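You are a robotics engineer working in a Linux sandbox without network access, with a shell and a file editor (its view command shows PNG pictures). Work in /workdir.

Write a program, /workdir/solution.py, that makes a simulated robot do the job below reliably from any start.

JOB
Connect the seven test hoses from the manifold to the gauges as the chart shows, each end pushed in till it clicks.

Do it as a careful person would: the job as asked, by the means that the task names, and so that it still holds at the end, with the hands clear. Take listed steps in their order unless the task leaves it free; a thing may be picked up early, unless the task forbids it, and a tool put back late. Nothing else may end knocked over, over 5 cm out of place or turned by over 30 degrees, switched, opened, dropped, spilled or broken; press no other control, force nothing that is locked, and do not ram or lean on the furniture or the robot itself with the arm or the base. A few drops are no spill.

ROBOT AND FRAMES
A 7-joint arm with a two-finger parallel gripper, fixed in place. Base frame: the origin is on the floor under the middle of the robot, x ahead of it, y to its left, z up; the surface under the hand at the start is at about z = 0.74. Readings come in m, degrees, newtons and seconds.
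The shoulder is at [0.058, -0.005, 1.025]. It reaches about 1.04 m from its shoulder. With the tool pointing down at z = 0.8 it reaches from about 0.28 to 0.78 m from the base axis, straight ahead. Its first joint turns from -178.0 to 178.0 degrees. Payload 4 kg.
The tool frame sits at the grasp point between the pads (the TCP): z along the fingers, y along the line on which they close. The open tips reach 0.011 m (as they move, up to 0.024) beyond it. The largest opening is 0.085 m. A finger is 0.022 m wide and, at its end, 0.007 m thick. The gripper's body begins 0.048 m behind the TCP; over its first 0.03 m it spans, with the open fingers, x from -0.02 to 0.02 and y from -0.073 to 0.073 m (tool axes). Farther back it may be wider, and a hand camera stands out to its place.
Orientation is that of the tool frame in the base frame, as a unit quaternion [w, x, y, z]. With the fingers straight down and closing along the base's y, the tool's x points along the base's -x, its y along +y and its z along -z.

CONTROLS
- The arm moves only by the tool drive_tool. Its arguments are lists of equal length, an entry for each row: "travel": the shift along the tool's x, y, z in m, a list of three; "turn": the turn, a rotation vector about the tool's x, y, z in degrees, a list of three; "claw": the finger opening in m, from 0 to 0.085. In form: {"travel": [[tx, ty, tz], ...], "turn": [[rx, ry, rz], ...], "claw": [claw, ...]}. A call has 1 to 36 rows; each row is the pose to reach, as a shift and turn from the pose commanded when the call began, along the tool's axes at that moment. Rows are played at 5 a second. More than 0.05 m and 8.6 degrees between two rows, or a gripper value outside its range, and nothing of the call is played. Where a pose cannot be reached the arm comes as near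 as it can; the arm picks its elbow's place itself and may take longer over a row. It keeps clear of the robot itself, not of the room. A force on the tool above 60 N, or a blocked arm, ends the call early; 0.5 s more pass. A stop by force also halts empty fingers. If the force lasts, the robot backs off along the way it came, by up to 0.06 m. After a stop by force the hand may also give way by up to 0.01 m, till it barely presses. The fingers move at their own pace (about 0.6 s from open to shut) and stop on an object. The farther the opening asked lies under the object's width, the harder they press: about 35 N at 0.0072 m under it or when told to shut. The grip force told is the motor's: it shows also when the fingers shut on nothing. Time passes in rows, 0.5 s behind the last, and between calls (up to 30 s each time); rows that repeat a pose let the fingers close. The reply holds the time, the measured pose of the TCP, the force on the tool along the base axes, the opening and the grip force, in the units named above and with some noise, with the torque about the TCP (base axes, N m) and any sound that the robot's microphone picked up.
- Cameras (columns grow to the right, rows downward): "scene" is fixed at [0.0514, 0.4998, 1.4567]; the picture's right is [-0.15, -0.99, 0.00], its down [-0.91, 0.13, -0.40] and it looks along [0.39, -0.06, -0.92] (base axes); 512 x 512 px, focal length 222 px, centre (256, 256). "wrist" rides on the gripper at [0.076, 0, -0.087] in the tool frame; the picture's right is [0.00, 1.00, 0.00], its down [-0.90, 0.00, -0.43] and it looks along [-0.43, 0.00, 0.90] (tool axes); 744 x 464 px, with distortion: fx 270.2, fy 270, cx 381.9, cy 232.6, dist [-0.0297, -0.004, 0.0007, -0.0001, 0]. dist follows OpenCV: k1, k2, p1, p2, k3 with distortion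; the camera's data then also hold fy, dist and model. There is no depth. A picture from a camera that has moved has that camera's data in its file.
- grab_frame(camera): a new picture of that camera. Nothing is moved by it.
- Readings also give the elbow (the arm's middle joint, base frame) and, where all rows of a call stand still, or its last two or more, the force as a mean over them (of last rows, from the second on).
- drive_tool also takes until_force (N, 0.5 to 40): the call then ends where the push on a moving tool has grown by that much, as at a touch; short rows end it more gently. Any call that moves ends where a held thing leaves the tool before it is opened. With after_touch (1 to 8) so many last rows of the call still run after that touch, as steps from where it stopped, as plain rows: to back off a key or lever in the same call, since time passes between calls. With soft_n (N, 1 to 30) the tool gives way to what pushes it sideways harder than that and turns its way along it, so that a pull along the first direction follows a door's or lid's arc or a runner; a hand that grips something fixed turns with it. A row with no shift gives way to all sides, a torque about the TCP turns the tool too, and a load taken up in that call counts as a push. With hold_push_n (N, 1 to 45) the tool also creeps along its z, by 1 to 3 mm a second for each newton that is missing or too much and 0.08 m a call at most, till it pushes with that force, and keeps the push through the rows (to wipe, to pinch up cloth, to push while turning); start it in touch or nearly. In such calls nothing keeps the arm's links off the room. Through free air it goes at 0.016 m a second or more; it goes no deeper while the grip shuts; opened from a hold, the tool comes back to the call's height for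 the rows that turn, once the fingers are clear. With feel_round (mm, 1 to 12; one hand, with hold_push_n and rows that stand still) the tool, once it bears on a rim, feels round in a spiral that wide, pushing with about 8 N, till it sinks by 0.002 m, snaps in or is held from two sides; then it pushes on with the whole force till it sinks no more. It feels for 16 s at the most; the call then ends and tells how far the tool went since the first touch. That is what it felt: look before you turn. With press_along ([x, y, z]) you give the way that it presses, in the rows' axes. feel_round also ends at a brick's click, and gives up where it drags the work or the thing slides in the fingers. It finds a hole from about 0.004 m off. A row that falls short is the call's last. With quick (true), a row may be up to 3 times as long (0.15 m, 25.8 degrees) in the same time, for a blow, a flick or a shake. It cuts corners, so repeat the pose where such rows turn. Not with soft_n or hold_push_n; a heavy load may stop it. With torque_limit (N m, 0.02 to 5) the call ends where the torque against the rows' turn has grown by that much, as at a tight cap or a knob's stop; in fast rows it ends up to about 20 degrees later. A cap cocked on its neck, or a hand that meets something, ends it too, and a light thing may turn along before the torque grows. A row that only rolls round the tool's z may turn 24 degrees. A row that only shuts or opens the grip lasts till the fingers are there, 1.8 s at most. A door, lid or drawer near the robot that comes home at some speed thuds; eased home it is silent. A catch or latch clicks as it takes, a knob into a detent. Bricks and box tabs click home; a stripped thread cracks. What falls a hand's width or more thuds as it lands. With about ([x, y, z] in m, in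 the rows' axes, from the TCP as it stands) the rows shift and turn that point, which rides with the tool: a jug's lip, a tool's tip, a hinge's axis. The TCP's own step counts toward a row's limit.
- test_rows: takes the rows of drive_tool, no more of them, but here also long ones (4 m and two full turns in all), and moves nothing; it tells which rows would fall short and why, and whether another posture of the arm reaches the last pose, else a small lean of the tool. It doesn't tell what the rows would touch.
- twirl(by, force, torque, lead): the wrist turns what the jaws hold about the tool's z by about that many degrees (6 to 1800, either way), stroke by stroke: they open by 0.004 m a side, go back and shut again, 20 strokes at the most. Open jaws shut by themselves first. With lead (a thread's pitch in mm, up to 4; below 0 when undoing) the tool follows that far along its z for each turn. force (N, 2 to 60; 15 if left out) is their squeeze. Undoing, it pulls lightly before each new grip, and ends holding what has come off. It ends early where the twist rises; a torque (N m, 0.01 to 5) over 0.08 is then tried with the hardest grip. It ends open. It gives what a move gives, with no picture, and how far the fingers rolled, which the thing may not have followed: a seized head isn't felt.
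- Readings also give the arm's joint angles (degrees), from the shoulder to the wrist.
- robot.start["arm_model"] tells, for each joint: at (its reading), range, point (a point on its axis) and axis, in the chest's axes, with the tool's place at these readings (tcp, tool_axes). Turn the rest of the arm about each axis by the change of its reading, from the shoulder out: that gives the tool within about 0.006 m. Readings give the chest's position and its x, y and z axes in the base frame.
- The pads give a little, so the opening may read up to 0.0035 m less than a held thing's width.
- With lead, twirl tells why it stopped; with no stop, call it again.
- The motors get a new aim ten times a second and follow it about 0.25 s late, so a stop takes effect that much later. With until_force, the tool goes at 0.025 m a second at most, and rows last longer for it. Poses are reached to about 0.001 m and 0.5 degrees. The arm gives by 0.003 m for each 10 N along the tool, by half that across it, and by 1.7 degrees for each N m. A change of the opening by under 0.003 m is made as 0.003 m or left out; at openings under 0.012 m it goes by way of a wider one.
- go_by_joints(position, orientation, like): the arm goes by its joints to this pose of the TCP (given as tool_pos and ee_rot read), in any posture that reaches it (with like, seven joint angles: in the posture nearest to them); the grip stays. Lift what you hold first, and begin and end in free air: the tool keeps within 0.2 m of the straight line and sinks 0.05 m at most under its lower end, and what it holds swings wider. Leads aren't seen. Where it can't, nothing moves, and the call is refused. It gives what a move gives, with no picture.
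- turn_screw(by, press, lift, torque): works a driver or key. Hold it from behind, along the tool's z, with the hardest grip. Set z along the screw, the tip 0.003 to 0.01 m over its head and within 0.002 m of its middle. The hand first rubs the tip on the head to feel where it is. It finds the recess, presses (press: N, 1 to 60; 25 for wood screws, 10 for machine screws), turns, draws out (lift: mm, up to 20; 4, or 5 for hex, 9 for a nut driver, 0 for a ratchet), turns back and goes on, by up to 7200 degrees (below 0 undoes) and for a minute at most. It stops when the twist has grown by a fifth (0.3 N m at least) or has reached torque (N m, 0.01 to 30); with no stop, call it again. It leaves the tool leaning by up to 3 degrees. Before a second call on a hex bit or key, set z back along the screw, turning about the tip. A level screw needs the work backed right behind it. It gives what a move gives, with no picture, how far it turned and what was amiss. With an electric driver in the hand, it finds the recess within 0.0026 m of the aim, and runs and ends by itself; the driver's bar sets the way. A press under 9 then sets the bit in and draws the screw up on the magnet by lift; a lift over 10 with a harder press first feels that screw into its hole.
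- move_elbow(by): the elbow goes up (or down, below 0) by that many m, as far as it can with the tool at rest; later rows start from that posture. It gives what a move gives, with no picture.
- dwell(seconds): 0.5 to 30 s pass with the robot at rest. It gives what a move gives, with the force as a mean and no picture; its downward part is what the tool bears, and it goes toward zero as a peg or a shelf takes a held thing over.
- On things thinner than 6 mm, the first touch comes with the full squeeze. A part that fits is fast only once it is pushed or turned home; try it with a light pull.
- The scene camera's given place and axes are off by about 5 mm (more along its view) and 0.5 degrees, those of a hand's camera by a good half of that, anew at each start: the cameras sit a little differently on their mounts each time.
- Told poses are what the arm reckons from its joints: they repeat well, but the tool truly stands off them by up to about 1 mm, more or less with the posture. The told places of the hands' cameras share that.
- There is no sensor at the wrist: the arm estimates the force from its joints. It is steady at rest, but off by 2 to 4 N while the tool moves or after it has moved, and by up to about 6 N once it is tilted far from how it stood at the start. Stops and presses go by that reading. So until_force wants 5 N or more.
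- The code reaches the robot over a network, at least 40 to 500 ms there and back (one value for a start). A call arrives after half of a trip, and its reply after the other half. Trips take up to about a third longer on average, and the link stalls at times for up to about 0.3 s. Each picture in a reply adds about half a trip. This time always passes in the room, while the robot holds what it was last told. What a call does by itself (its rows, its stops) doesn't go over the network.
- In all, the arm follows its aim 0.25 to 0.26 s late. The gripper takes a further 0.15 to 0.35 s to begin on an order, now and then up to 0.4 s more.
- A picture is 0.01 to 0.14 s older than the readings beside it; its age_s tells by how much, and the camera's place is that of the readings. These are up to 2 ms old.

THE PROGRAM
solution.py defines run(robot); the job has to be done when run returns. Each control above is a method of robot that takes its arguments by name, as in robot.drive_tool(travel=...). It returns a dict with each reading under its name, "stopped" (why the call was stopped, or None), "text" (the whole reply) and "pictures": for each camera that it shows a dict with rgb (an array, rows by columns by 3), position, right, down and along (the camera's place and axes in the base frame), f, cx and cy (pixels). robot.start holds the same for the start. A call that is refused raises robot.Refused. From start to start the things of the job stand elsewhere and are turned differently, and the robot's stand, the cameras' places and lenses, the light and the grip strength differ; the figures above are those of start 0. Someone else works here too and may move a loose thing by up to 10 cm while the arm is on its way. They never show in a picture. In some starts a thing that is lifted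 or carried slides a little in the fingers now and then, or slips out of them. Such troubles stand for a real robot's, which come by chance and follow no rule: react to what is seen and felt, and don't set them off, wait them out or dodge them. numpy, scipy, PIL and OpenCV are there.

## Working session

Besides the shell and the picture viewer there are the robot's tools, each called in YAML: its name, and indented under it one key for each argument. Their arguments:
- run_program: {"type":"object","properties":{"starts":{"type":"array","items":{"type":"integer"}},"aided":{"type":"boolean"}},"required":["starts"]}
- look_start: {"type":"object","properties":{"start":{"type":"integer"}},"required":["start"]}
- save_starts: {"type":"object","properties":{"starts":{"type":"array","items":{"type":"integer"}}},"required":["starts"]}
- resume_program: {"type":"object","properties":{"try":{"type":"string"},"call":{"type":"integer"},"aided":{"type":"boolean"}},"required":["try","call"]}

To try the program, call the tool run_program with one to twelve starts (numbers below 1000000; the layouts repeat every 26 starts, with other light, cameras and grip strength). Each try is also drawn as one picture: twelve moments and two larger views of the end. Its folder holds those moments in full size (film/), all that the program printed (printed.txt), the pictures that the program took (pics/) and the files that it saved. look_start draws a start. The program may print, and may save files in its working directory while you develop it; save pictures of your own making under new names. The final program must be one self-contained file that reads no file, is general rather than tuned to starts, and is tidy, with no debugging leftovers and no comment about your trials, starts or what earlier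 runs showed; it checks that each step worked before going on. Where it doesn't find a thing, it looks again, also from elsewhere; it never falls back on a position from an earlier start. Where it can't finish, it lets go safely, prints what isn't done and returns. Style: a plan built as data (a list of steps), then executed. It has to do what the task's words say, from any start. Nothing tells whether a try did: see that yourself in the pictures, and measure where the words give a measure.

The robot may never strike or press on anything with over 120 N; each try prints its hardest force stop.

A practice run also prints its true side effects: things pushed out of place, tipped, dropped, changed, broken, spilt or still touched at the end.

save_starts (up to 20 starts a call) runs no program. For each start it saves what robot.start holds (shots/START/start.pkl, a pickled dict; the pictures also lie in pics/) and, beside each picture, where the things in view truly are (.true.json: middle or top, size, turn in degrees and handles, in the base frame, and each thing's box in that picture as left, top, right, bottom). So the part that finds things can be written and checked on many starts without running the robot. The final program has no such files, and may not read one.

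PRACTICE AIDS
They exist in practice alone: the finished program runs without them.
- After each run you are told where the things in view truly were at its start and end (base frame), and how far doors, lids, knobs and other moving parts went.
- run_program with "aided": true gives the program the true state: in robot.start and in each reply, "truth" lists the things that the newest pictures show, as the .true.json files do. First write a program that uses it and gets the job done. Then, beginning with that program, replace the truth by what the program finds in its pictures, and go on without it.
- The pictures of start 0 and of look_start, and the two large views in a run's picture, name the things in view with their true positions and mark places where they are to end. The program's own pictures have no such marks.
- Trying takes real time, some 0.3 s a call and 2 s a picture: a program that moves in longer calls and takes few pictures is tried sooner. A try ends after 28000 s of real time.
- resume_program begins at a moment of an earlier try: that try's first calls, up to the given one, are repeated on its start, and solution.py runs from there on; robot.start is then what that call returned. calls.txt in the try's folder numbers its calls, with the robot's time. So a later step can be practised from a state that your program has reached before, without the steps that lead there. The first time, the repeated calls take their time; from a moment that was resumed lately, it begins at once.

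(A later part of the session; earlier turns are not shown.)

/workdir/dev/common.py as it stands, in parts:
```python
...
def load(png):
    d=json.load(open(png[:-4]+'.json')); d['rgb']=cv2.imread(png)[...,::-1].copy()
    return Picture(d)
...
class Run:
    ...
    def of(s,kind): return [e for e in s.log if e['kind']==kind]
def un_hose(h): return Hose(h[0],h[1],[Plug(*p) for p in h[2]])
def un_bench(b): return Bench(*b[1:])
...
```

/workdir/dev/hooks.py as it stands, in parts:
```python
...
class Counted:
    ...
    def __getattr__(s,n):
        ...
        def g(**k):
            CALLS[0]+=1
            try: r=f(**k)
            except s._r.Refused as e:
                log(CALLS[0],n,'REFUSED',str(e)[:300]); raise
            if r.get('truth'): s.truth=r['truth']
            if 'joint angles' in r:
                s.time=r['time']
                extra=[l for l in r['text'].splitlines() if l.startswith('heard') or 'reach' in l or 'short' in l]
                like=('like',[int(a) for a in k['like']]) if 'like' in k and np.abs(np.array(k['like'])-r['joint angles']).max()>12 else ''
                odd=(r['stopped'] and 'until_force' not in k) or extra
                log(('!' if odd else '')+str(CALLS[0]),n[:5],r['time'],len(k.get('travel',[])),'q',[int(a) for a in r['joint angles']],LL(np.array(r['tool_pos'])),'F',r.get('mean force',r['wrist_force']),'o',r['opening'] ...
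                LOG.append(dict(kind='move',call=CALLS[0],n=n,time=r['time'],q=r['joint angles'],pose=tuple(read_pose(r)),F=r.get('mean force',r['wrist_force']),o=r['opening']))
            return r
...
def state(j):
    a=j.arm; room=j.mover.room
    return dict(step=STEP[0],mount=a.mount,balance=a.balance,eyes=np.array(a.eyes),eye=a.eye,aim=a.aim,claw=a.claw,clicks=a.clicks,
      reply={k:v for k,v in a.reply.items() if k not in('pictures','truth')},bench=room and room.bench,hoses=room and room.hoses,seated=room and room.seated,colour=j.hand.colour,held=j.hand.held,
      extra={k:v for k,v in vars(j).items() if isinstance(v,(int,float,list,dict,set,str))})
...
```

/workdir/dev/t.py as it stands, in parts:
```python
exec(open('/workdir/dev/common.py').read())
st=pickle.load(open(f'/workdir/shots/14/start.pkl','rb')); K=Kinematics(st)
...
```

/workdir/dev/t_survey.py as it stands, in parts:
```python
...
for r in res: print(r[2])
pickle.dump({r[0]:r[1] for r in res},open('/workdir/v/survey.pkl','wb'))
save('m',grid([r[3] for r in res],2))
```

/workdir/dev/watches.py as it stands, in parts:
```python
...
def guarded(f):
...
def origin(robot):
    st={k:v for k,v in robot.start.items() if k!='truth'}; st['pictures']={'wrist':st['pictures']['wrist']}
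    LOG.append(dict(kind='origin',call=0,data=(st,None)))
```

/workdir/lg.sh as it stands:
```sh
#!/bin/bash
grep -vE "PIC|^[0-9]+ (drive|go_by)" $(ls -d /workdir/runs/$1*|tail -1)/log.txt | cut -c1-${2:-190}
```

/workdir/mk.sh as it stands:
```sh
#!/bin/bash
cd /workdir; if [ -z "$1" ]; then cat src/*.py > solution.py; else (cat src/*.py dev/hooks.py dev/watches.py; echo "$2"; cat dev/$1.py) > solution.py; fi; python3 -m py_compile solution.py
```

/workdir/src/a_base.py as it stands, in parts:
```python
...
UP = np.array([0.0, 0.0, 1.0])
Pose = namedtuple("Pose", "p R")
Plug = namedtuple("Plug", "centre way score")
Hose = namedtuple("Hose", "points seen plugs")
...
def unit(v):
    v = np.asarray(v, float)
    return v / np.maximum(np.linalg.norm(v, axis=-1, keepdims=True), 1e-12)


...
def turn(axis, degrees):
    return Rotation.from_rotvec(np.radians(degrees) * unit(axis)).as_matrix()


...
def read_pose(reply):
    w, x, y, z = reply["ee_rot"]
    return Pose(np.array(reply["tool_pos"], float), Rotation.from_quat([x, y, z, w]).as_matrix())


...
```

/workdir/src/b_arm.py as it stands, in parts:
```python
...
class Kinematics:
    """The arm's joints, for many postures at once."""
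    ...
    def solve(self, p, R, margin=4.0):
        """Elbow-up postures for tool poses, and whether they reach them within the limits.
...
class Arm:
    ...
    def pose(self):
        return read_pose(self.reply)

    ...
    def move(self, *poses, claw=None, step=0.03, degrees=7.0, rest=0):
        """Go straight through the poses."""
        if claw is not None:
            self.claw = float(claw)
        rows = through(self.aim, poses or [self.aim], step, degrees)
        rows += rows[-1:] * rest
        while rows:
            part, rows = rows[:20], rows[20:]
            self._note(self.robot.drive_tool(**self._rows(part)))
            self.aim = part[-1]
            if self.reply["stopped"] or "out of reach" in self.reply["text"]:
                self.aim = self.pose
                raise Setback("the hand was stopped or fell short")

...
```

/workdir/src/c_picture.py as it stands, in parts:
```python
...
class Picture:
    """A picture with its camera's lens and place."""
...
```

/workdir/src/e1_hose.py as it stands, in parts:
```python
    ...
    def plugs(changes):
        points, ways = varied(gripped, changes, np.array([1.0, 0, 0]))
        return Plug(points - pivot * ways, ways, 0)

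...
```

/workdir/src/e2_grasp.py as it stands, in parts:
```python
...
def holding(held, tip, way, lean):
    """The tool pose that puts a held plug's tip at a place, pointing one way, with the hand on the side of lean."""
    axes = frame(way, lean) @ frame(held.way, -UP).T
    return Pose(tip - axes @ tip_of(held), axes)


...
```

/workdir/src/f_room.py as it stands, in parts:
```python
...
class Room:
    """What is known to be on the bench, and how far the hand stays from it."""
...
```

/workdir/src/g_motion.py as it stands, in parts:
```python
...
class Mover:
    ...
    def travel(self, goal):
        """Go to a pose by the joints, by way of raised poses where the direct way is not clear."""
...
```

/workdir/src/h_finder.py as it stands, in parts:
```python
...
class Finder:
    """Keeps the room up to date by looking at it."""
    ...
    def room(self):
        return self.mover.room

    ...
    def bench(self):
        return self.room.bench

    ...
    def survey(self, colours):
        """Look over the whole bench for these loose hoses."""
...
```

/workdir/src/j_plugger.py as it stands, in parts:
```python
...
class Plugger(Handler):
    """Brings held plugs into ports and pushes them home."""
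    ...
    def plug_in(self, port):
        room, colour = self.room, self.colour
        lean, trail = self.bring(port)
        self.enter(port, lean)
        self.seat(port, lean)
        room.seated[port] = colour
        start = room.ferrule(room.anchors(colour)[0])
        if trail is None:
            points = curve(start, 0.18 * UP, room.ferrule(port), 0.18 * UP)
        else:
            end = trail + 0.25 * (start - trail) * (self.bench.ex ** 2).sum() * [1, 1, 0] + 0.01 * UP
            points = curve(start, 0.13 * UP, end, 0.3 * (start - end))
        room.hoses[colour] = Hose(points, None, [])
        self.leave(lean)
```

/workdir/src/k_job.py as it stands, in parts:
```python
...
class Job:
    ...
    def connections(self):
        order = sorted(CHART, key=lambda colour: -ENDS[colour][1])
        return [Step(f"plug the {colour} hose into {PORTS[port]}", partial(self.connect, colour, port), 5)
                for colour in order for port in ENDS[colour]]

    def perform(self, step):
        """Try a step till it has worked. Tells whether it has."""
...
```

```bash
cd /workdir && sed -i 's/ \* (self.bench.ex \*\* 2).sum()//' src/j_plugger.py && cat > dev/fake.py <<'EOF'
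# offline planner test with a kinematic stand-in for the robot; usage: fake.py RUN
import os,sys; os.makedirs('/tmp/fake'+sys.argv[1],exist_ok=True); os.chdir('/tmp/fake'+sys.argv[1])
exec(open('/workdir/dev/common.py').read())
for _f in ('hooks','watches'): exec(compile(open(f'/workdir/dev/{_f}.py').read(),_f,'exec'))
import builtins
name=sys.argv[1]; start=int(name.split('start')[1])
st=pickle.load(open(f'/workdir/shots/{start%26}/start.pkl','rb'))
class Fake:
    class Refused(Exception): pass
    def __init__(s):
        s.start=st; s.k=Kinematics(st); s.pose=read_pose(st); s.q=np.radians(st['joint angles']); s.o=0.085; s.t=0; s.heard=''; s.F=0
        pic=Picture(st['pictures']['wrist']); s.eye=Pose(s.pose.R.T@(pic.told.p-s.pose.p),s.pose.R.T@pic.told.R)
    def rep(s,short=False):
        x,y,z,w=Rotation.from_matrix(s.pose.R).as_quat(); h=s.heard; s.heard=''
        return {'time':round(s.t,1),'tool_pos':s.pose.p.tolist(),'ee_rot':[w,x,y,z],'joint angles':np.degrees(s.q).tolist(),'wrist_force':[0,0,0],'opening':s.o,'grip_force':0,'stopped':None,'text':h+('\nout of reach' if short else '')}
    def drive_tool(s,travel,turn,claw,**k):
        s.t+=0.2*len(travel)+0.9
        s.pose=Pose(s.pose.p+s.pose.R@travel[-1],s.pose.R@Rotation.from_rotvec(turn[-1],degrees=True).as_matrix())
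        q,ok=s.k.solve(s.pose.p[None],s.pose.R[None],0); s.q=q[0]
        if claw[-1]>0: s.o=claw[-1]
        elif s.o>0.018: s.o=0.0093 if abs(s.o-0.022)<1e-6 else 0.003 if abs(s.o-0.02)<1e-6 else 0.0176
        return s.rep(not ok[0])
    def go_by_joints(s,position,orientation,like):
        w,x,y,z=orientation; s.pose=Pose(np.array(position),Rotation.from_quat([x,y,z,w]).as_matrix())
        s.t+=abs(np.radians(like)-s.q).max()/np.radians(20)+1; s.q=np.radians(like); return s.rep()
    def grab_frame(s,camera):
        d=dict(st['pictures']['wrist']); R=s.pose.R@s.eye.R; s.t+=0.5
        d.update(position=s.pose.p+s.pose.R@s.eye.p,right=R[:,0],down=R[:,1],along=R[:,2]); return {'pictures':{'wrist':d}}
fake=Fake(); job=Job(Counted(fake)); R=Run(name)
job.mover.room=Room(un_bench(R.of('survey')[0]['bench'])) if 'bench' in R.of('survey')[0] else None
if job.room is None:
    s=[e for e in R.of('state') if e['state']['hoses']][0]['state']; job.mover.room=Room(un_bench(s['bench'])); job.room.hoses={c:un_hose(h) for c,h in s['hoses'].items()}
else:
    job.room.hoses={c:un_hose(v[0][0]) for c,v in pickle.load(open('/workdir/v/survey.pkl','rb'))[name].items()}
def find_hose(pictures,colour,bench):
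    h=job.room.hoses[colour]
    if h.seen is None:
        pl=h.plugs[0]; pts=h.points[::-1]
        h=Hose(pts,np.ones(len(pts)),[Plug(pl.centre*[1,1,0]+0.7475*UP,unit(pl.way*[1,1,0]),0.8),Plug(pts[-1]-0.025*pl.way,-unit(pl.way*[1,1,0]),0.8)])
    return Hose(h.points,np.ones(len(h.points)),h.plugs)
def follow_hose(pictures,colour,plug,ceiling):
    h=job.room.hoses[colour]; w=unit((h.points[-1]-h.points[0])*[1,1,0])
    return Hose(h.points,np.ones(len(h.points)),[plug]+(h.plugs or [Plug(h.points[-1]*[1,1,0]+0.748*UP+0.025*w,w,0.8)]))
find_plugs=lambda *a:[]
fit_plug=lambda pictures,colour,guess,*a:guess
fit_held=lambda pictures,guess,pivot:guess._replace(score=0.7)
Finder.refresh=lambda *a:None
_push=Plugger.push
def push(self,port,held,lean,force,*a):
    if force>20: self.arm.move(holding(held,self.bench.ports[port]-0.012*UP,-UP,lean)); return True
    return _push(self,port,held,lean,force,*a)
Plugger.push=push
def go():
    for step in job.connections(): job.perform(step)
guarded(go)
EOF
export OMP_NUM_THREADS=1 OPENBLAS_NUM_THREADS=1; time python3 dev/fake.py 016_start0; grep -vE "PIC|^[0-9]+ (drive|go_by)" /tmp/fake016_start0/log.txt | grep -v fit_held | cut -c1-190 | head -80
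```

```text
seated 14 t 1171.7 calls 598
===== 2 t=1 plug the white hose into E
< 6 locate 0.2s white 2 pics r3.56 (250.5 -75.3 7.4) az-162 el-4 s0.79 | (262.8 -109.6 6.8) az-164 el-2 s0.77 
< 6 plugging_grasp 0.1s cost 1.6 (262.8 -109.6 6.8) az-164 el-2 s0.77 tilt 50 roll 0 depth 5.8 claw 23 flip 1
< 12 pick 0.1s o 0.0176 [-3.9  0.  23.8] pitch 40.0 yaw -0.0 0.77
< 18 bring 0.2s lean 170 trail (375.0 -85.0 0.0)
< 25 enter 0.0s depth 6.0 
< 28 push 0.0s False depth 10.0 
===== 35 t=54 plug the white hose into INLET
< 40 locate 0.2s white 2 pics r2.80 (316.7 -70.0 8.0) az-14 el0 s0.80 
< 40 plugging_grasp 0.1s cost 4.0 (316.7 -70.0 8.0) az-14 el0 s0.80 tilt 50 roll 10 depth 4.0 claw 23 flip 1
< 40 moving_grasp 0.1s cost 1.9 (316.7 -70.0 8.0) az-14 el0 s0.80 tilt 20 roll 0 depth 6.0 claw 28 flip 1
< 46 pick 0.1s o 0.0176 [ 1.1  0.  22.4] pitch 70.0 yaw -0.0 0.80
< 46 resting_place 0.2s (280.0 110.0 11.5) az30 el0 s0.80 trail (193.4 60.0 7.5)
< 58 locate 0.1s white 2 pics r2.80 (280.0 110.0 11.5) az30 el0 s0.80 
< 58 plugging_grasp 0.1s cost 0.0 (280.0 110.0 11.5) az30 el0 s0.80 tilt 50 roll 0 depth 10.0 claw 28 flip 1
< 64 pick 0.0s o 0.0176 [-0.7 -0.  21.1] pitch 40.0 yaw 0.0 0.80
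< 70 bring 0.2s lean -180
< 77 enter 0.1s depth 6.0 
< 80 push 0.0s False depth 10.0 
===== 87 t=161 plug the black hose into G
< 93 locate 0.3s black 2 pics r3.39 (191.5 67.2 5.6) az169 el2 s0.65 | (186.3 26.8 6.2) az171 el1 s0.74 
< 93 plugging_grasp 0.1s cost 0.7 (191.5 67.2 5.6) az169 el2 s0.65 tilt 50 roll 0 depth 4.0 claw 28 flip 1
< 99 pick 0.0s o 0.0176 [-5.3  0.  25. ] pitch 40.0 yaw 0.0 0.65
< 105 bring 0.2s lean -120 trail (465.0 -85.0 0.0)
< 112 enter 0.1s depth 6.0 
< 115 push 0.0s False depth 10.0 
===== 122 t=221 plug the black hose into RETURN
< 127 locate 0.2s black 2 pics r2.80 (406.7 -70.0 8.0) az-14 el0 s0.80 
< 127 plugging_grasp 0.1s cost 2.5 (406.7 -70.0 8.0) az-14 el0 s0.80 tilt 50 roll 0 depth 5.8 claw 28 flip 1
< 133 pick 0.0s o 0.0176 [-3.9 -0.  23.8] pitch 40.0 yaw -0.0 0.80
< 139 bring 0.2s lean -170
< 146 enter 0.0s depth 6.0 
< 149 push 0.0s False depth 10.0 
===== 156 t=288 plug the yellow hose into C
< 162 locate 0.2s yellow 2 pics r3.59 (222.7 155.9 8.2) az-170 el1 s0.80 | (215.8 195.4 7.9) az-170 el2 s0.79 
< 162 plugging_grasp 0.0s none
< 162 moving_grasp 0.1s cost 0.0 (222.7 155.9 8.2) az-170 el1 s0.80 tilt 0 roll 0 depth 6.0 claw 28 flip -1
< 168 pick 0.0s o 0.0176 [-1.   0.  18.4] pitch -90.0 yaw 0.0 0.80
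< 168 resting_place 0.2s (240.0 80.0 11.5) az-180 el0 s0.80 trail (500.0 80.0 7.5)
< 181 locate 0.2s yellow 2 pics r3.60 (240.0 80.0 7.5) az-180 el0 s0.80 | (525.0 80.0 7.5) az0 el0 s0.80 
< 181 plugging_grasp 0.1s cost 0.1 (240.0 80.0 7.5) az-180 el0 s0.80 tilt 50 roll 0 depth 5.8 claw 28 flip 1
< 187 pick 0.1s o 0.0176 [-3.9 -0.  23.8] pitch 40.0 yaw -0.0 0.80
< 193 bring 0.2s lean -180 trail (285.0 -85.0 0.0)
< 200 enter 0.1s depth 6.0 
< 203 push 0.0s False depth 10.0 
===== 210 t=390 plug the yellow hose into TOOL
< 214 locate 0.2s yellow 2 pics r2.80 (226.7 -70.0 8.0) az-14 el0 s0.80 
< 214 plugging_grasp 0.1s cost 4.3 (226.7 -70.0 8.0) az-14 el0 s0.80 tilt 46 roll 0 depth 5.8 claw 23 flip 1
< 214 moving_grasp 0.1s cost 2.1 (226.7 -70.0 8.0) az-14 el0 s0.80 tilt 0 roll 0 depth 6.0 claw 23 flip 1
< 220 pick 0.1s o 0.0176 [ 1.  -0.  18.4] pitch 90.0 yaw -0.0 0.80
< 220 resting_place 0.2s (-320.0 -40.0 11.5) az-180 el0 s0.80 trail (-220.0 -40.0 7.5)
< 232 locate 0.2s yellow 2 pics r2.80 (-320.0 -40.0 11.5) az-180 el0 s0.80 
< 232 plugging_grasp 0.1s cost 0.0 (-320.0 -40.0 11.5) az-180 el0 s0.80 tilt 50 roll 0 depth 10.0 claw 28 flip 1
< 238 pick 0.0s o 0.0176 [-0.7  0.  21.1] pitch 40.0 yaw -0.0 0.80
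< 244 bring 0.2s lean -170
< 251 enter 0.0s depth 6.0 
< 254 push 0.0s False depth 10.0 
===== 261 t=495 plug the orange hose into F
< 265 locate 0.2s orange 2 pics r3.73 (-213.4 -13.5 6.4) az-29 el-1 s0.84 | (-192.5 21.7 6.5) az-27 el1 s0.89 
< 265 plugging_grasp 0.0s none
< 265 moving_grasp 0.1s cost 1.0 (-213.4 -13.5 6.4) az-29 el-1 s0.84 tilt 0 roll 0 depth 3.0 claw 28 flip 1
< 271 pick 0.1s o 0.0176 [ 1.   0.  21.4] pitch 90.0 yaw -0.0 0.84
< 271 resting_place 0.2s (-160.0 -100.0 11.5) az-180 el0 s0.84 trail (100.0 -100.0 7.5)
< 286 locate 0.2s orange 2 pics r3.60 (-160.0 -100.0 7.5) az-180 el0 s0.80 | (125.0 -100.0 7.5) az0 el0 s0.80 
< 286 plugging_grasp 0.2s cost 0.1 (-160.0 -100.0 7.5) az-180 el0 s0.80 tilt 50 roll 0 depth 5.8 claw 28 flip 1
< 292 pick 0.1s o 0.0176 [-3.9  0.  23.8] pitch 40.0 yaw -0.0 0.80
< 300 bring 0.3s lean -120 trail (420.0 -85.0 0.0)
< 307 enter 0.0s depth 6.0 
< 310 push 0.0s False depth 10.0 
===== 317 t=603 plug the orange hose into PILOT
< 321 locate 0.2s orange 2 pics r2.80 (361.7 -70.0 8.0) az-14 el0 s0.80 
< 321 plugging_grasp 0.1s cost 2.5 (361.7 -70.0 8.0) az-14 el0 s0.80 tilt 50 roll 0 depth 5.8 claw 28 flip 1
< 327 pick 0.1s o 0.0176 [-3.9 -0.  23.8] pitch 40.0 yaw -0.0 0.80
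< 333 bring 0.2s lean -160
< 340 enter 0.1s depth 6.0 
< 343 push 0.0s False depth 10.0 
===== 350 t=670 plug the red hose into A
< 356 locate 0.2s red 2 pics r3.65 (165.5 -88.4 7.3) az180 el2 s0.80 | (164.5 -49.2 7.6) az-178 el2 s0.85 
< 356 plugging_grasp 0.1s cost 0.1 (165.5 -88.4 7.3) az180 el2 s0.80 tilt 50 roll 0 depth 5.8 claw 28 flip 1
< 362 pick 0.0s o 0.0176 [-3.9  0.  23.8] pitch 40.0 yaw -0.0 0.80
real	0m15.096s
user	0m14.764s
sys	0m0.241s
```

```bash
cd /workdir && cat > dev/full.py <<'EOF'
class Enough(Exception): pass
_p3=Job.perform
def _perform3(self,step):
    if STEP[0]>=globals().get('LIMIT',99) or self.arm.robot.time>globals().get('TMAX',9999): raise Enough()
    ok=_p3(self,step)
    if not ok and globals().get('STOP',0): raise Enough()
    return ok
Job.perform=_perform3
_run=run
def run(robot):
    origin(robot)
    def go():
        try: _run(Counted(robot))
        except Enough: pass
    guarded(go)
EOF
./mk.sh full "LIMIT=6;TMAX=500;STOP=1"
```

```text
(no output)
```

run_program:
  starts: [0,14,20,15]
  aided: true

```text
start 0: the program ran to its end; ended at 431 s after 209 calls; force stops 0; side effects: none; picture: runs/022_start0/film.png
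truly, at the start (base frame, m): red test hose middle [0.469, 0.242, 0.743]; red hose plug middle [0.378, 0.301, 0.747], turned 126.0 degrees; red hose plug middle [0.406, 0.33, 0.747], turned 141.0 degrees; blue test hose middle [0.013, 0.634, 0.743]; blue hose plug middle [0.079, 0.549, 0.747], turned 139.0 degrees; blue hose plug middle [0.106, 0.58, 0.747], turned 147.0 degrees; yellow test hose middle [0.691, 0.388, 0.743]; yellow hose plug middle [0.593, 0.433, 0.747], turned 148.0 degrees; yellow hose plug middle [0.616, 0.466, 0.747], turned 145.0 degrees; green test hose middle [0.14, 0.784, 0.744]; green hose plug middle [0.229, 0.724, 0.748], turned -22.0 degrees; green hose plug middle [0.248, 0.761, 0.747], turned 175.0 degrees; white test hose middle [0.533, 0.184, 0.745]; white hose plug middle [0.432, 0.217, 0.747], turned 90.0 degrees; white hose plug middle [0.448, 0.25, 0.748], turned -27.0 degrees; orange test hose middle [0.155, 0.73, 0.745]
truly, at the end (base frame, m): red test hose middle [0.47, 0.244, 0.743]; red hose plug middle [0.378, 0.302, 0.747], turned 125.0 degrees; blue test hose middle [0.013, 0.634, 0.743]; blue hose plug middle [0.079, 0.549, 0.747], turned 139.0 degrees; blue hose plug middle [0.106, 0.58, 0.747], turned 147.0 degrees; yellow test hose middle [0.691, 0.388, 0.743]; yellow hose plug middle [0.616, 0.466, 0.747], turned 145.0 degrees; green test hose middle [0.14, 0.784, 0.744]; green hose plug middle [0.229, 0.724, 0.748], turned -22.0 degrees; green hose plug middle [0.248, 0.761, 0.747], turned 175.0 degrees; white test hose middle [0.445, 0.425, 0.879]; white hose plug middle [0.357, 0.449, 0.795], turned -60.0 degrees; white hose plug middle [0.512, 0.477, 0.795], turned -43.0 degrees; orange test hose middle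 [0.155, 0.73, 0.745]; orange hose plug middle [0.165, 0.623, 0.747], turned 22.0 degrees; orange hose plug middle [0.205, 0.633, 0.748], turned 104.0 degrees
seated 4 t 431.2 calls 209

start 14: the program ran to its end; ended at 389 s after 196 calls; force stops 0; side effects: none; picture: runs/022_start14/film.png
truly, at the start (base frame, m): red test hose middle [0.612, 0.074, 0.743]; red hose plug middle [0.548, 0.162, 0.747], turned 119.0 degrees; red hose plug middle [0.585, 0.177, 0.747], turned 119.0 degrees; blue test hose middle [0.092, 0.524, 0.743]; blue hose plug middle [0.158, 0.439, 0.747], turned 139.0 degrees; blue hose plug middle [0.184, 0.469, 0.747], turned 146.0 degrees; yellow test hose middle [0.81, 0.201, 0.743]; yellow hose plug middle [0.717, 0.255, 0.747], turned 143.0 degrees; yellow hose plug middle [0.743, 0.285, 0.747], turned 139.0 degrees; green test hose middle [0.257, 0.693, 0.743]; green hose plug middle [0.289, 0.589, 0.747], turned 121.0 degrees; green hose plug middle [0.324, 0.608, 0.747], turned 116.0 degrees; white test hose middle [0.592, -0.019, 0.743]; white hose plug middle [0.508, 0.047, 0.747], turned 129.0 degrees; white hose plug middle [0.537, 0.074, 0.747], turned 128.0 degrees; orange test hose middle [0.172, 0.482, 0.745]
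truly, at the end (base frame, m): red test hose middle [0.617, 0.076, 0.743]; red hose plug middle [0.548, 0.161, 0.747], turned 123.0 degrees; red hose plug middle [0.585, 0.178, 0.747], turned 124.0 degrees; blue test hose middle [0.092, 0.524, 0.743]; yellow test hose middle [0.81, 0.201, 0.743]; yellow hose plug middle [0.717, 0.255, 0.747], turned 143.0 degrees; yellow hose plug middle [0.743, 0.285, 0.747], turned 139.0 degrees; green test hose middle [0.257, 0.693, 0.743]; white test hose middle [0.447, 0.196, 0.795]; white hose plug middle [0.374, 0.081, 0.701], turned 71.0 degrees; white hose plug middle [0.428, 0.307, 0.795], turned -32.0 degrees; orange test hose middle [0.172, 0.482, 0.745]; orange hose plug middle [0.232, 0.392, 0.747], turned 132.0 degrees; black test hose middle [0.7, 0.198, 0.743]; black hose plug middle [0.622, 0.272, 0.747], turned 132.0 degrees; black hose plug middle [0.654, 0.296, 0.747], turned 123.0 degrees
seated 1 t 388.7 calls 196

start 20: the program ran to its end; ended at 432 s after 195 calls; force stops 0; side effects: none; picture: runs/022_start20/film.png
truly, at the start (base frame, m): red test hose middle [0.407, -0.342, 0.743]; red hose plug middle [0.399, -0.234, 0.747], turned 80.0 degrees; red hose plug middle [0.438, -0.238, 0.747], turned 74.0 degrees; blue test hose middle [0.352, 0.201, 0.743]; blue hose plug middle [0.333, 0.095, 0.747], turned 90.0 degrees; blue hose plug middle [0.373, 0.095, 0.747], turned 98.0 degrees; yellow test hose middle [0.581, -0.379, 0.743]; yellow hose plug middle [0.584, -0.271, 0.747], turned 81.0 degrees; yellow hose plug middle [0.623, -0.28, 0.747], turned 78.0 degrees; green test hose middle [0.61, 0.299, 0.743]; green hose plug middle [0.545, 0.213, 0.747], turned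 67.0 degrees; green hose plug middle [0.581, 0.195, 0.747], turned 62.0 degrees; white test hose middle [0.268, -0.284, 0.743]; white hose plug middle [0.299, -0.182, 0.747], turned 62.0 degrees; white hose plug middle [0.335, -0.2, 0.747], turned 27.0 degrees; orange test hose middle [0.492, 0.293, 0.743]
truly, at the end (base frame, m): red test hose middle [0.408, -0.342, 0.743]; red hose plug middle [0.399, -0.234, 0.747], turned 82.0 degrees; red hose plug middle [0.438, -0.238, 0.747], turned 72.0 degrees; blue test hose middle [0.352, 0.201, 0.743]; blue hose plug middle [0.333, 0.095, 0.747], turned 90.0 degrees; yellow test hose middle [0.581, -0.379, 0.743]; yellow hose plug middle [0.584, -0.271, 0.747], turned 81.0 degrees; yellow hose plug middle [0.623, -0.28, 0.747], turned 78.0 degrees; green test hose middle [0.61, 0.299, 0.743]; white test hose middle [0.341, -0.179, 0.8]; white hose plug middle [0.223, -0.212, 0.689], turned 6.0 degrees; white hose plug middle [0.42, -0.086, 0.795], turned -102.0 degrees; orange test hose middle [0.492, 0.293, 0.743]; orange hose plug middle [0.444, 0.196, 0.747], turned 77.0 degrees; orange hose plug middle [0.482, 0.185, 0.747], turned 77.0 degrees; black test hose middle [0.518, -0.34, 0.743]
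seated 1 t 431.9 calls 195

start 15: the program ran to its end; ended at 606 s after 306 calls; force stops 0; side effects: none; picture: runs/022_start15/film.png
truly, at the start (base frame, m): red test hose middle [0.479, -0.219, 0.743]; red hose plug middle [0.518, -0.119, 0.747], turned 35.0 degrees; red hose plug middle [0.553, -0.14, 0.747], turned 35.0 degrees; blue test hose middle [0.612, 0.289, 0.743]; blue hose plug middle [0.537, 0.211, 0.747], turned 57.0 degrees; blue hose plug middle [0.571, 0.19, 0.747], turned 65.0 degrees; yellow test hose middle [0.84, -0.327, 0.743]; yellow hose plug middle [0.819, -0.221, 0.747], turned 94.0 degrees; yellow hose plug middle [0.859, -0.22, 0.747], turned 90.0 degrees; green test hose middle [0.75, 0.378, 0.746]; green hose plug middle [0.761, 0.272, 0.747], turned -85.0 degrees; green hose plug middle [0.797, 0.286, 0.748], turned -58.0 degrees; white test hose middle [0.57, -0.316, 0.743]; white hose plug middle [0.528, -0.219, 0.747], turned 104.0 degrees; white hose plug middle [0.563, -0.208, 0.747], turned 104.0 degrees; orange test hose middle [0.699, 0.299, 0.743]
truly, at the end (base frame, m): red test hose middle [0.478, -0.219, 0.743]; red hose plug middle [0.518, -0.119, 0.747], turned 28.0 degrees; red hose plug middle [0.552, -0.14, 0.747], turned 30.0 degrees; blue test hose middle [0.612, 0.289, 0.743]; yellow test hose middle [0.84, -0.327, 0.743]; yellow hose plug middle [0.819, -0.221, 0.747], turned 94.0 degrees; yellow hose plug middle [0.859, -0.22, 0.747], turned 90.0 degrees; green test hose middle [0.75, 0.378, 0.746]; green hose plug middle [0.761, 0.272, 0.747], turned -85.0 degrees; green hose plug middle [0.797, 0.286, 0.748], turned -58.0 degrees; white test hose middle [0.66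, -0.118, 0.873]; white hose plug middle [0.62, -0.035, 0.795], turned -103.0 degrees; white hose plug middle [0.75, -0.125, 0.795], turned -149.0 degrees; orange test hose middle [0.699, 0.299, 0.743]; orange hose plug middle [0.712, 0.193, 0.747], turned 84.0 degrees; black test hose middle [0.593, -0.229, 0.779]
seated 3 t 606.3 calls 306
```

```bash
cd /workdir; ./lg.sh 022_start0
```

```text
===== 2 t=1 find the bench
< 13 calibrate 1.1s [ 0.7478  0.3342  3.8714 -0.6663 -1.2216  2.19  ]
===== 13 t=27 find the hoses
< 33 survey 31.0s 
     blue r2.94 (-224.7 -85.2 6.7) az2 el-1 s0.69 | (-222.4 -124.9 7.6) az4 el2 s0.74
     green r3.09 (-240.5 104.4 7.1) az23 el-2 s0.82 | (-252.6 143.6 6.1) az22 el2 s0.74
     orange r3.19 (-213.9 -12.2 6.6) az-29 el-1 s0.81 | (-192.1 22.6 5.7) az-28 el3 s0.87
     red r3.16 (165.0 -89.7 7.5) az-178 el2 s0.82 | (164.0 -49.7 8.3) az-178 el1 s0.82
     yellow r2.97 (216.2 194.5 7.5) az-171 el-2 s0.80 | (223.2 155.0 8.0) az-170 el-2 s0.78
     white r3.14 (262.1 -110.3 7.1) az-164 el-1 s0.76 | (250.3 -75.9 7.9) az-163 el-4 s0.81
     black r2.59 (186.1 26.3 7.2) az171 el1 s0.74 | (191.8 65.7 7.5) az171 el3 s0.62
===== 33 t=81 plug the white hose into E
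< 37 locate 3.8s white 2 pics r2.93 (250.2 -76.7 8.5) az-161 el0 s0.80 | (262.3 -110.7 8.2) az-163 el2 s0.77 T(262.3 -110.8 7.0) tilt 90 T(250.3 -76.2 8.0) tilt 88
< 37 plugging_grasp 0.1s cost 1.4 (262.3 -110.7 8.2) az-163 el2 s0.77 tilt 50 roll 0 depth 5.8 claw 23 flip 1
< 43 pick 0.4s o 0.0173 [-3.4  0.1 23.9] pitch 40.0 yaw 0.2 0.76
< 49 bring 0.2s lean 170 trail (375.0 -85.0 0.0)
< 51 fit_held 0.3s [-4.   0.2 24.7] pitch 38.5 yaw 0.2 0.77 from [-3.4  0.1 23.9] pitch 40.0 yaw 0.2 0.76 T(45.3 0.3 79.0) tilt 1 M(45.4 -0.0 78.9)
< 53 fit_held 0.3s [-4.5  0.2 25.5] pitch 38.9 yaw -0.4 0.82 from [-4.   0.2 24.7] pitch 38.5 yaw 0.2 0.77 T(45.3 0.3 72.0) tilt 1 M(46.0 -0.4 72.0)
< 56 enter 0.6s depth 3.4 T(44.6 -0.4 64.0) tilt 1
< 61 push 0.0s False depth 7.1 T(43.9 0.3 60.0) tilt 2
!69 drive 163.9 4 q [74, 61, 1, 58, 29, 87, 43] (36.7 1.3 91.1) F [-2.67, -2.57, 16.78] o 0.0093 34.9  ['heard: snap'] 
< 70 push 0.0s True depth 13.6 T(45.3 0.3 55.0) tilt 2
===== 73 t=170 plug the white hose into INLET
< 78 locate 1.5s white 2 pics r2.08 (278.5 -9.4 10.7) az23 el-9 s0.75 T(45.3 0.3 55.0) tilt 1 T(280.1 -9.7 9.0) tilt 84
< 78 plugging_grasp 0.1s cost 0.2 (278.5 -9.4 10.7) az23 el-9 s0.75 tilt 50 roll 0 depth 5.8 claw 28 flip 1
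< 84 pick 0.3s o 0.0173 [-4.   1.  23.6] pitch 40.2 yaw -0.1 0.74
< 90 bring 0.2s lean -180
< 92 fit_held 0.2s [-3.9  0.2 24.6] pitch 40.3 yaw 2.4 0.72 from [-4.   1.  23.6] pitch 40.2 yaw -0.1 0.74 T(135.9 128.9 78.0) tilt 3 M(135.6 128.7 78.0)
< 94 fit_held 0.2s [-4.5  0.3 25.3] pitch 41.0 yaw 2.7 0.79 from [-3.9  0.2 24.6] pitch 40.3 yaw 2.4 0.72 T(135.9 130.4 71.0) tilt 1 M(135.4 130.2 71.3)
< 98 enter 0.5s depth 4.0 T(134.5 130.4 63.0) tilt 2
< 104 push 0.0s False depth 6.8 T(134.5 130.4 60.0) tilt 1
!113 drive 249.5 4 q [63, 69, 0, 39, 38, 86, 63] (128.6 130.0 92.0) F [-2.91, -2.94, 15.42] o 0.0093 34.4  ['heard: snap'] 
< 114 push 0.0s True depth 12.7 T(134.5 130.4 55.0) tilt 0
===== 117 t=255 plug the black hose into G
< 123 locate 3.0s black 2 pics r2.67 (191.8 66.2 6.9) az170 el-0 s0.72 | (186.2 26.4 6.4) az171 el-0 s0.74 
< 123 plugging_grasp 0.1s cost 0.1 (191.8 66.2 6.9) az170 el-0 s0.72 tilt 50 roll 0 depth 5.8 claw 28 flip 1
< 129 pick 0.3s o 0.0173 [-3.1 -0.  24.1] pitch 40.1 yaw -0.0 0.75
< 135 bring 0.2s lean -120 trail (465.0 -85.0 0.0)
< 137 fit_held 0.2s [-2.8 -0.  23.1] pitch 50.2 yaw -0.4 0.74 from [-3.1 -0.  24.1] pitch 40.1 yaw -0.0 0.75  M(134.2 -0.7 79.5)
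< 139 fit_held 0.3s [-2.7  0.  22.9] pitch 50.8 yaw -0.5 0.73 from [-2.8 -0.  23.1] pitch 50.2 yaw -0.4 0.74  M(134.3 -0.4 71.8)
< 149 enter 0.6s depth 2.9 
< 154 push 0.0s False depth 6.1 
!163 drive 335.7 4 q [65, 37, 1, 122, 106, 30, 28] (130.7 -7.2 89.6) F [0.83, -2.63, 18.42] o 0.0093 34.9  ['heard: snap'] 
< 164 push 0.0s True depth 15.0 
===== 167 t=342 plug the black hose into RETURN
< 171 locate 1.4s black 2 pics r1.52 (258.8 -86.0 12.2) az-74 el-22 s0.70 
< 171 plugging_grasp 0.1s cost 0.8 (258.8 -86.0 12.2) az-74 el-22 s0.70 tilt 50 roll 0 depth 10.0 claw 23 flip 1
< 177 pick 0.3s o 0.0173 [-1.   1.4 21.2] pitch 39.5 yaw 0.0 0.73
< 183 bring 0.2s lean -170
< 185 fit_held 0.2s [-1.2  0.  20.8] pitch 49.0 yaw 1.5 0.79 from [-1.   1.4 21.2] pitch 39.5 yaw 0.0 0.73  M(89.8 128.6 79.1)
< 187 fit_held 0.2s [-1.4 -0.  21. ] pitch 50.2 yaw 1.4 0.81 from [-1.2  0.  20.8] pitch 49.0 yaw 1.5 0.79  M(89.8 129.6 72.0)
< 191 enter 0.6s depth 2.9 
< 196 push 0.0s False depth 5.9 
!205 drive 425.4 4 q [68, 66, 0, 46, 39, 80, 64] (82.7 128.8 91.7) F [-3.23, -3.21, 15.44] o 0.0093 34.7  ['heard: snap'] 
< 206 push 0.0s True depth 12.9 
```

View /workdir/runs/022_start0/film.png

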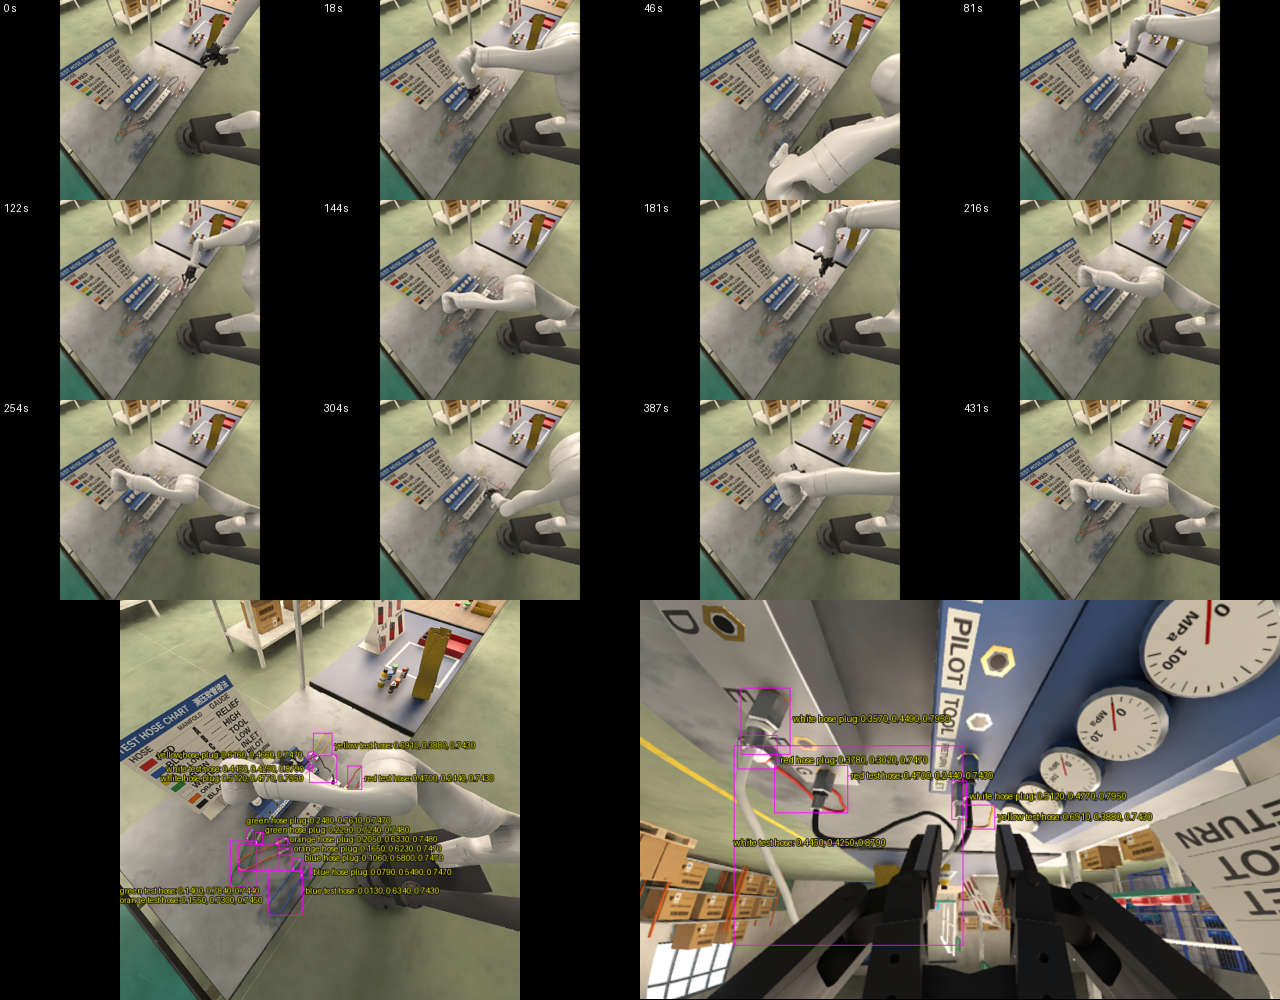

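```bash
cd /workdir && for s in 0 14 20 15; do stat -c '%y %n' runs/022_start$s/log.txt runs/022_start$s/solution.py $(ls runs/022_start$s/pics/*png | sed -n '3p;$p'); done; ./lg.sh 022_start14 | tail -n +10; ./lg.sh 022_start20 | tail -n +10
```

```text
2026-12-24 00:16:37.847119729 +0000 runs/022_start0/log.txt
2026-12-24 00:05:54.331085041 +0000 runs/022_start0/solution.py
1970-01-01 00:00:00.000000000 +0000 runs/022_start0/pics/002_wrist.png
1970-01-01 00:00:00.000000000 +0000 runs/022_start0/pics/219_wrist.png
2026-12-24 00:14:36.905425655 +0000 runs/022_start14/log.txt
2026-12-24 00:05:54.344080660 +0000 runs/022_start14/solution.py
1970-01-01 00:00:00.000000000 +0000 runs/022_start14/pics/002_wrist.png
1970-01-01 00:00:00.000000000 +0000 runs/022_start14/pics/222_wrist.png
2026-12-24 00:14:49.821426200 +0000 runs/022_start20/log.txt
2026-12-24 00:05:53.437990582 +0000 runs/022_start20/solution.py
1970-01-01 00:00:00.000000000 +0000 runs/022_start20/pics/002_wrist.png
1970-01-01 00:00:00.000000000 +0000 runs/022_start20/pics/224_wrist.png
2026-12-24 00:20:39.568170562 +0000 runs/022_start15/log.txt
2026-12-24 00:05:53.594423984 +0000 runs/022_start15/solution.py
1970-01-01 00:00:00.000000000 +0000 runs/022_start15/pics/002_wrist.png
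1970-01-01 00:00:00.000000000 +0000 runs/022_start15/pics/302_wrist.png
     white r2.94 (286.7 -87.2 9.0) az175 el-0 s0.75 | (285.7 -126.9 8.4) az179 el1 s0.72
     black r2.57 (212.7 151.1 5.8) az171 el2 s0.75 | (206.6 112.0 5.7) az170 el2 s0.71
===== 33 t=68 plug the white hose into E
< 37 locate 2.5s white 2 pics r2.84 (287.4 -87.8 8.2) az175 el2 s0.75 | (286.5 -127.6 7.8) az180 el1 s0.77 T(285.7 -127.0 7.0) tilt 90 T(287.0 -87.4 7.0) tilt 90
< 37 plugging_grasp 0.1s cost 0.1 (287.4 -87.8 8.2) az175 el2 s0.75 tilt 50 roll 0 depth 5.8 claw 28 flip 1
< 43 pick 0.3s o 0.0173 [-3.5 -0.9 23.7] pitch 39.8 yaw -0.2 0.76
< 49 bring 0.2s lean 170 trail (375.0 -85.0 0.0)
< 51 fit_held 0.2s [-3.5  0.2 24.6] pitch 39.9 yaw -0.1 0.64 from [-3.5 -0.9 23.7] pitch 39.8 yaw -0.2 0.76 T(45.1 1.3 78.0) tilt 2 M(46.3 0.6 78.0)
< 53 fit_held 0.2s [-3.6  0.2 24.8] pitch 40.2 yaw 0.1 0.64 from [-3.5  0.2 24.6] pitch 39.9 yaw -0.1 0.64 T(43.7 -0.1 72.0) tilt 2 M(45.0 -0.9 72.0)
< 57 enter 0.5s depth 3.8 T(44.4 0.6 63.0) tilt 2
< 63 push 0.0s False depth 8.4 T(45.1 -0.1 60.0) tilt 1
!74 drive 147.4 3 q [62, 50, 0, 86, 38, 69, 39] (36.2 1.5 89.6) F [0.83, -3.31, 21.56] o 0.0091 37.9  ['heard: snap'] 
< 75 push 0.0s True depth 15.1 T(45.1 -0.1 55.0) tilt 2
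===== 78 t=152 plug the white hose into INLET
< 102 locate SETBACK the free end of the white hose was not found
PRINT plug the white hose into INLET: the free end of the white hose was not found
< 104 recover 0.0s 
< 126 locate SETBACK the free end of the white hose was not found
PRINT plug the white hose into INLET: the free end of the white hose was not found
< 128 recover 0.0s 
< 144 locate 11.4s white 6 pics r1.33 (59.0 94.5 43.1) az-174 el-20 s0.57 T(167.0 -197.9 -39.0) tilt 30 T(45.1 -0.1 55.0) tilt 2
< 144 plugging_grasp 0.1s cost 2.3 (59.0 94.5 43.1) az-174 el-20 s0.57 tilt 46 roll 20 depth 5.8 claw 28 flip 1
< 149 pick SETBACK the fingers did not get hold of the white hose
PRINT plug the white hose into INLET: the fingers did not get hold of the white hose
< 151 recover 0.0s 
< 171 locate SETBACK the free end of the white hose was not found
PRINT plug the white hose into INLET: the free end of the white hose was not found
< 173 recover 0.0s 
< 189 locate 8.3s white 6 pics r1.58 (65.8 109.5 46.3) az170 el9 s0.57 T(167.0 -197.9 -39.0) tilt 30 T(45.1 -0.1 55.0) tilt 2
< 189 plugging_grasp 0.1s none
< 189 moving_grasp 0.2s cost 1.1 (116.7 109.0 193.4) az179 el7 s0.00 tilt 0 roll 0 depth 6.0 claw 20 flip 1
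< 194 pick SETBACK the fingers did not get hold of the white hose
PRINT plug the white hose into INLET: the fingers did not get hold of the white hose
< 196 recover 0.0s 
===== FAILED plug the white hose into INLET
     yellow r3.05 (231.2 165.8 5.9) az167 el2 s0.80 | (239.9 204.4 6.3) az167 el-0 s0.79
     black r2.33 (193.6 117.1 6.3) az-179 el4 s0.64 | (194.9 77.2 6.5) az-179 el2 s0.59
===== 33 t=66 plug the white hose into E
< 37 locate 2.5s white 2 pics r2.71 (162.2 -84.4 8.6) az153 el5 s0.67 | (143.4 -119.7 7.4) az153 el3 s0.68 T(142.3 -119.9 7.0) tilt 90 T(160.1 -83.8 7.0) tilt 90
< 37 plugging_grasp 0.1s cost 0.5 (162.2 -84.4 8.6) az153 el5 s0.67 tilt 50 roll 0 depth 5.8 claw 28 flip 1
< 43 pick 0.4s o 0.0173 [-3.8 -0.  25.4] pitch 40.1 yaw 0.3 0.66
< 49 bring 0.2s lean 170 trail (375.0 -85.0 0.0)
< 51 fit_held 0.2s [-4.3 -0.2 26.6] pitch 36.5 yaw 0.4 0.75 from [-3.8 -0.  25.4] pitch 40.1 yaw 0.3 0.66 T(46.5 -0.6 79.0) tilt 2 M(46.5 -0.2 78.8)
< 53 fit_held 0.2s [-4.7 -0.  27. ] pitch 36.5 yaw -0.0 0.78 from [-4.3 -0.2 26.6] pitch 36.5 yaw 0.4 0.75 T(45.5 0.4 72.0) tilt 2 M(46.2 0.4 72.2)
< 56 enter 0.5s depth 3.1 T(44.5 0.4 65.0) tilt 1
< 61 push 0.0s False depth 7.6 T(44.5 0.4 60.0) tilt 1
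!72 drive 139.9 3 q [17, 40, 1, 112, 42, 56, 29] (34.9 1.9 88.8) F [2.72, -3.97, 14.41] o 0.0091 37.4  ['heard: snap'] 
< 73 push 0.0s True depth 16.0 T(45.5 0.4 55.0) tilt 2
===== 76 t=144 plug the white hose into INLET
< 98 locate SETBACK the free end of the white hose was not found
PRINT plug the white hose into INLET: the free end of the white hose was not found
< 100 recover 0.0s 
< 116 locate 9.0s white 6 pics r1.67 (-6.0 106.2 12.9) az11 el-1 s0.58 T(172.9 -195.7 -51.0) tilt 21 T(45.5 0.4 55.0) tilt 2
< 116 plugging_grasp 0.0s none
< 116 moving_grasp 0.1s cost 0.2 (-9.1 107.6 66.9) az-0 el-5 s0.00 tilt 0 roll 0 depth 6.0 claw 20 flip 1
< 121 pick SETBACK the fingers did not get hold of the white hose
PRINT plug the white hose into INLET: the fingers did not get hold of the white hose
< 123 recover 0.0s 
< 143 locate SETBACK the free end of the white hose was not found
PRINT plug the white hose into INLET: the free end of the white hose was not found
< 145 recover 0.0s 
< 162 locate 7.9s white 6 pics r1.59 (-4.9 110.8 50.2) az11 el-18 s0.56 T(172.9 -195.7 -51.0) tilt 21 T(45.5 0.4 55.0) tilt 2
< 162 plugging_grasp 0.1s cost 3.9 (-4.9 110.8 50.2) az11 el-18 s0.56 tilt 50 roll -5 depth 8.0 claw 23 flip 1
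< 162 moving_grasp 0.4s cost 0.2 (-61.6 111.1 156.1) az7 el75 s0.00 tilt -20 roll 0 depth 6.0 claw 20 flip 1
< 168 pick SETBACK the fingers did not get hold of the white hose
PRINT plug the white hose into INLET: the fingers did not get hold of the white hose
< 170 recover 0.0s 
< 188 locate 8.1s white 6 pics r1.65 (123.3 109.9 53.8) az11 el-9 s0.56 T(172.9 -195.7 -51.0) tilt 21 T(45.5 0.4 55.0) tilt 2
< 188 plugging_grasp 0.1s cost 4.5 (123.3 109.9 53.8) az11 el-9 s0.56 tilt 50 roll 350 depth 8.0 claw 28 flip 1
< 188 moving_grasp 0.1s cost 0.9 (123.3 109.9 53.8) az11 el-9 s0.56 tilt 0 roll 0 depth 6.0 claw 23 flip 1
< 193 pick SETBACK the fingers did not get hold of the white hose
PRINT plug the white hose into INLET: the fingers did not get hold of the white hose
< 195 recover 0.0s 
===== FAILED plug the white hose into INLET
```

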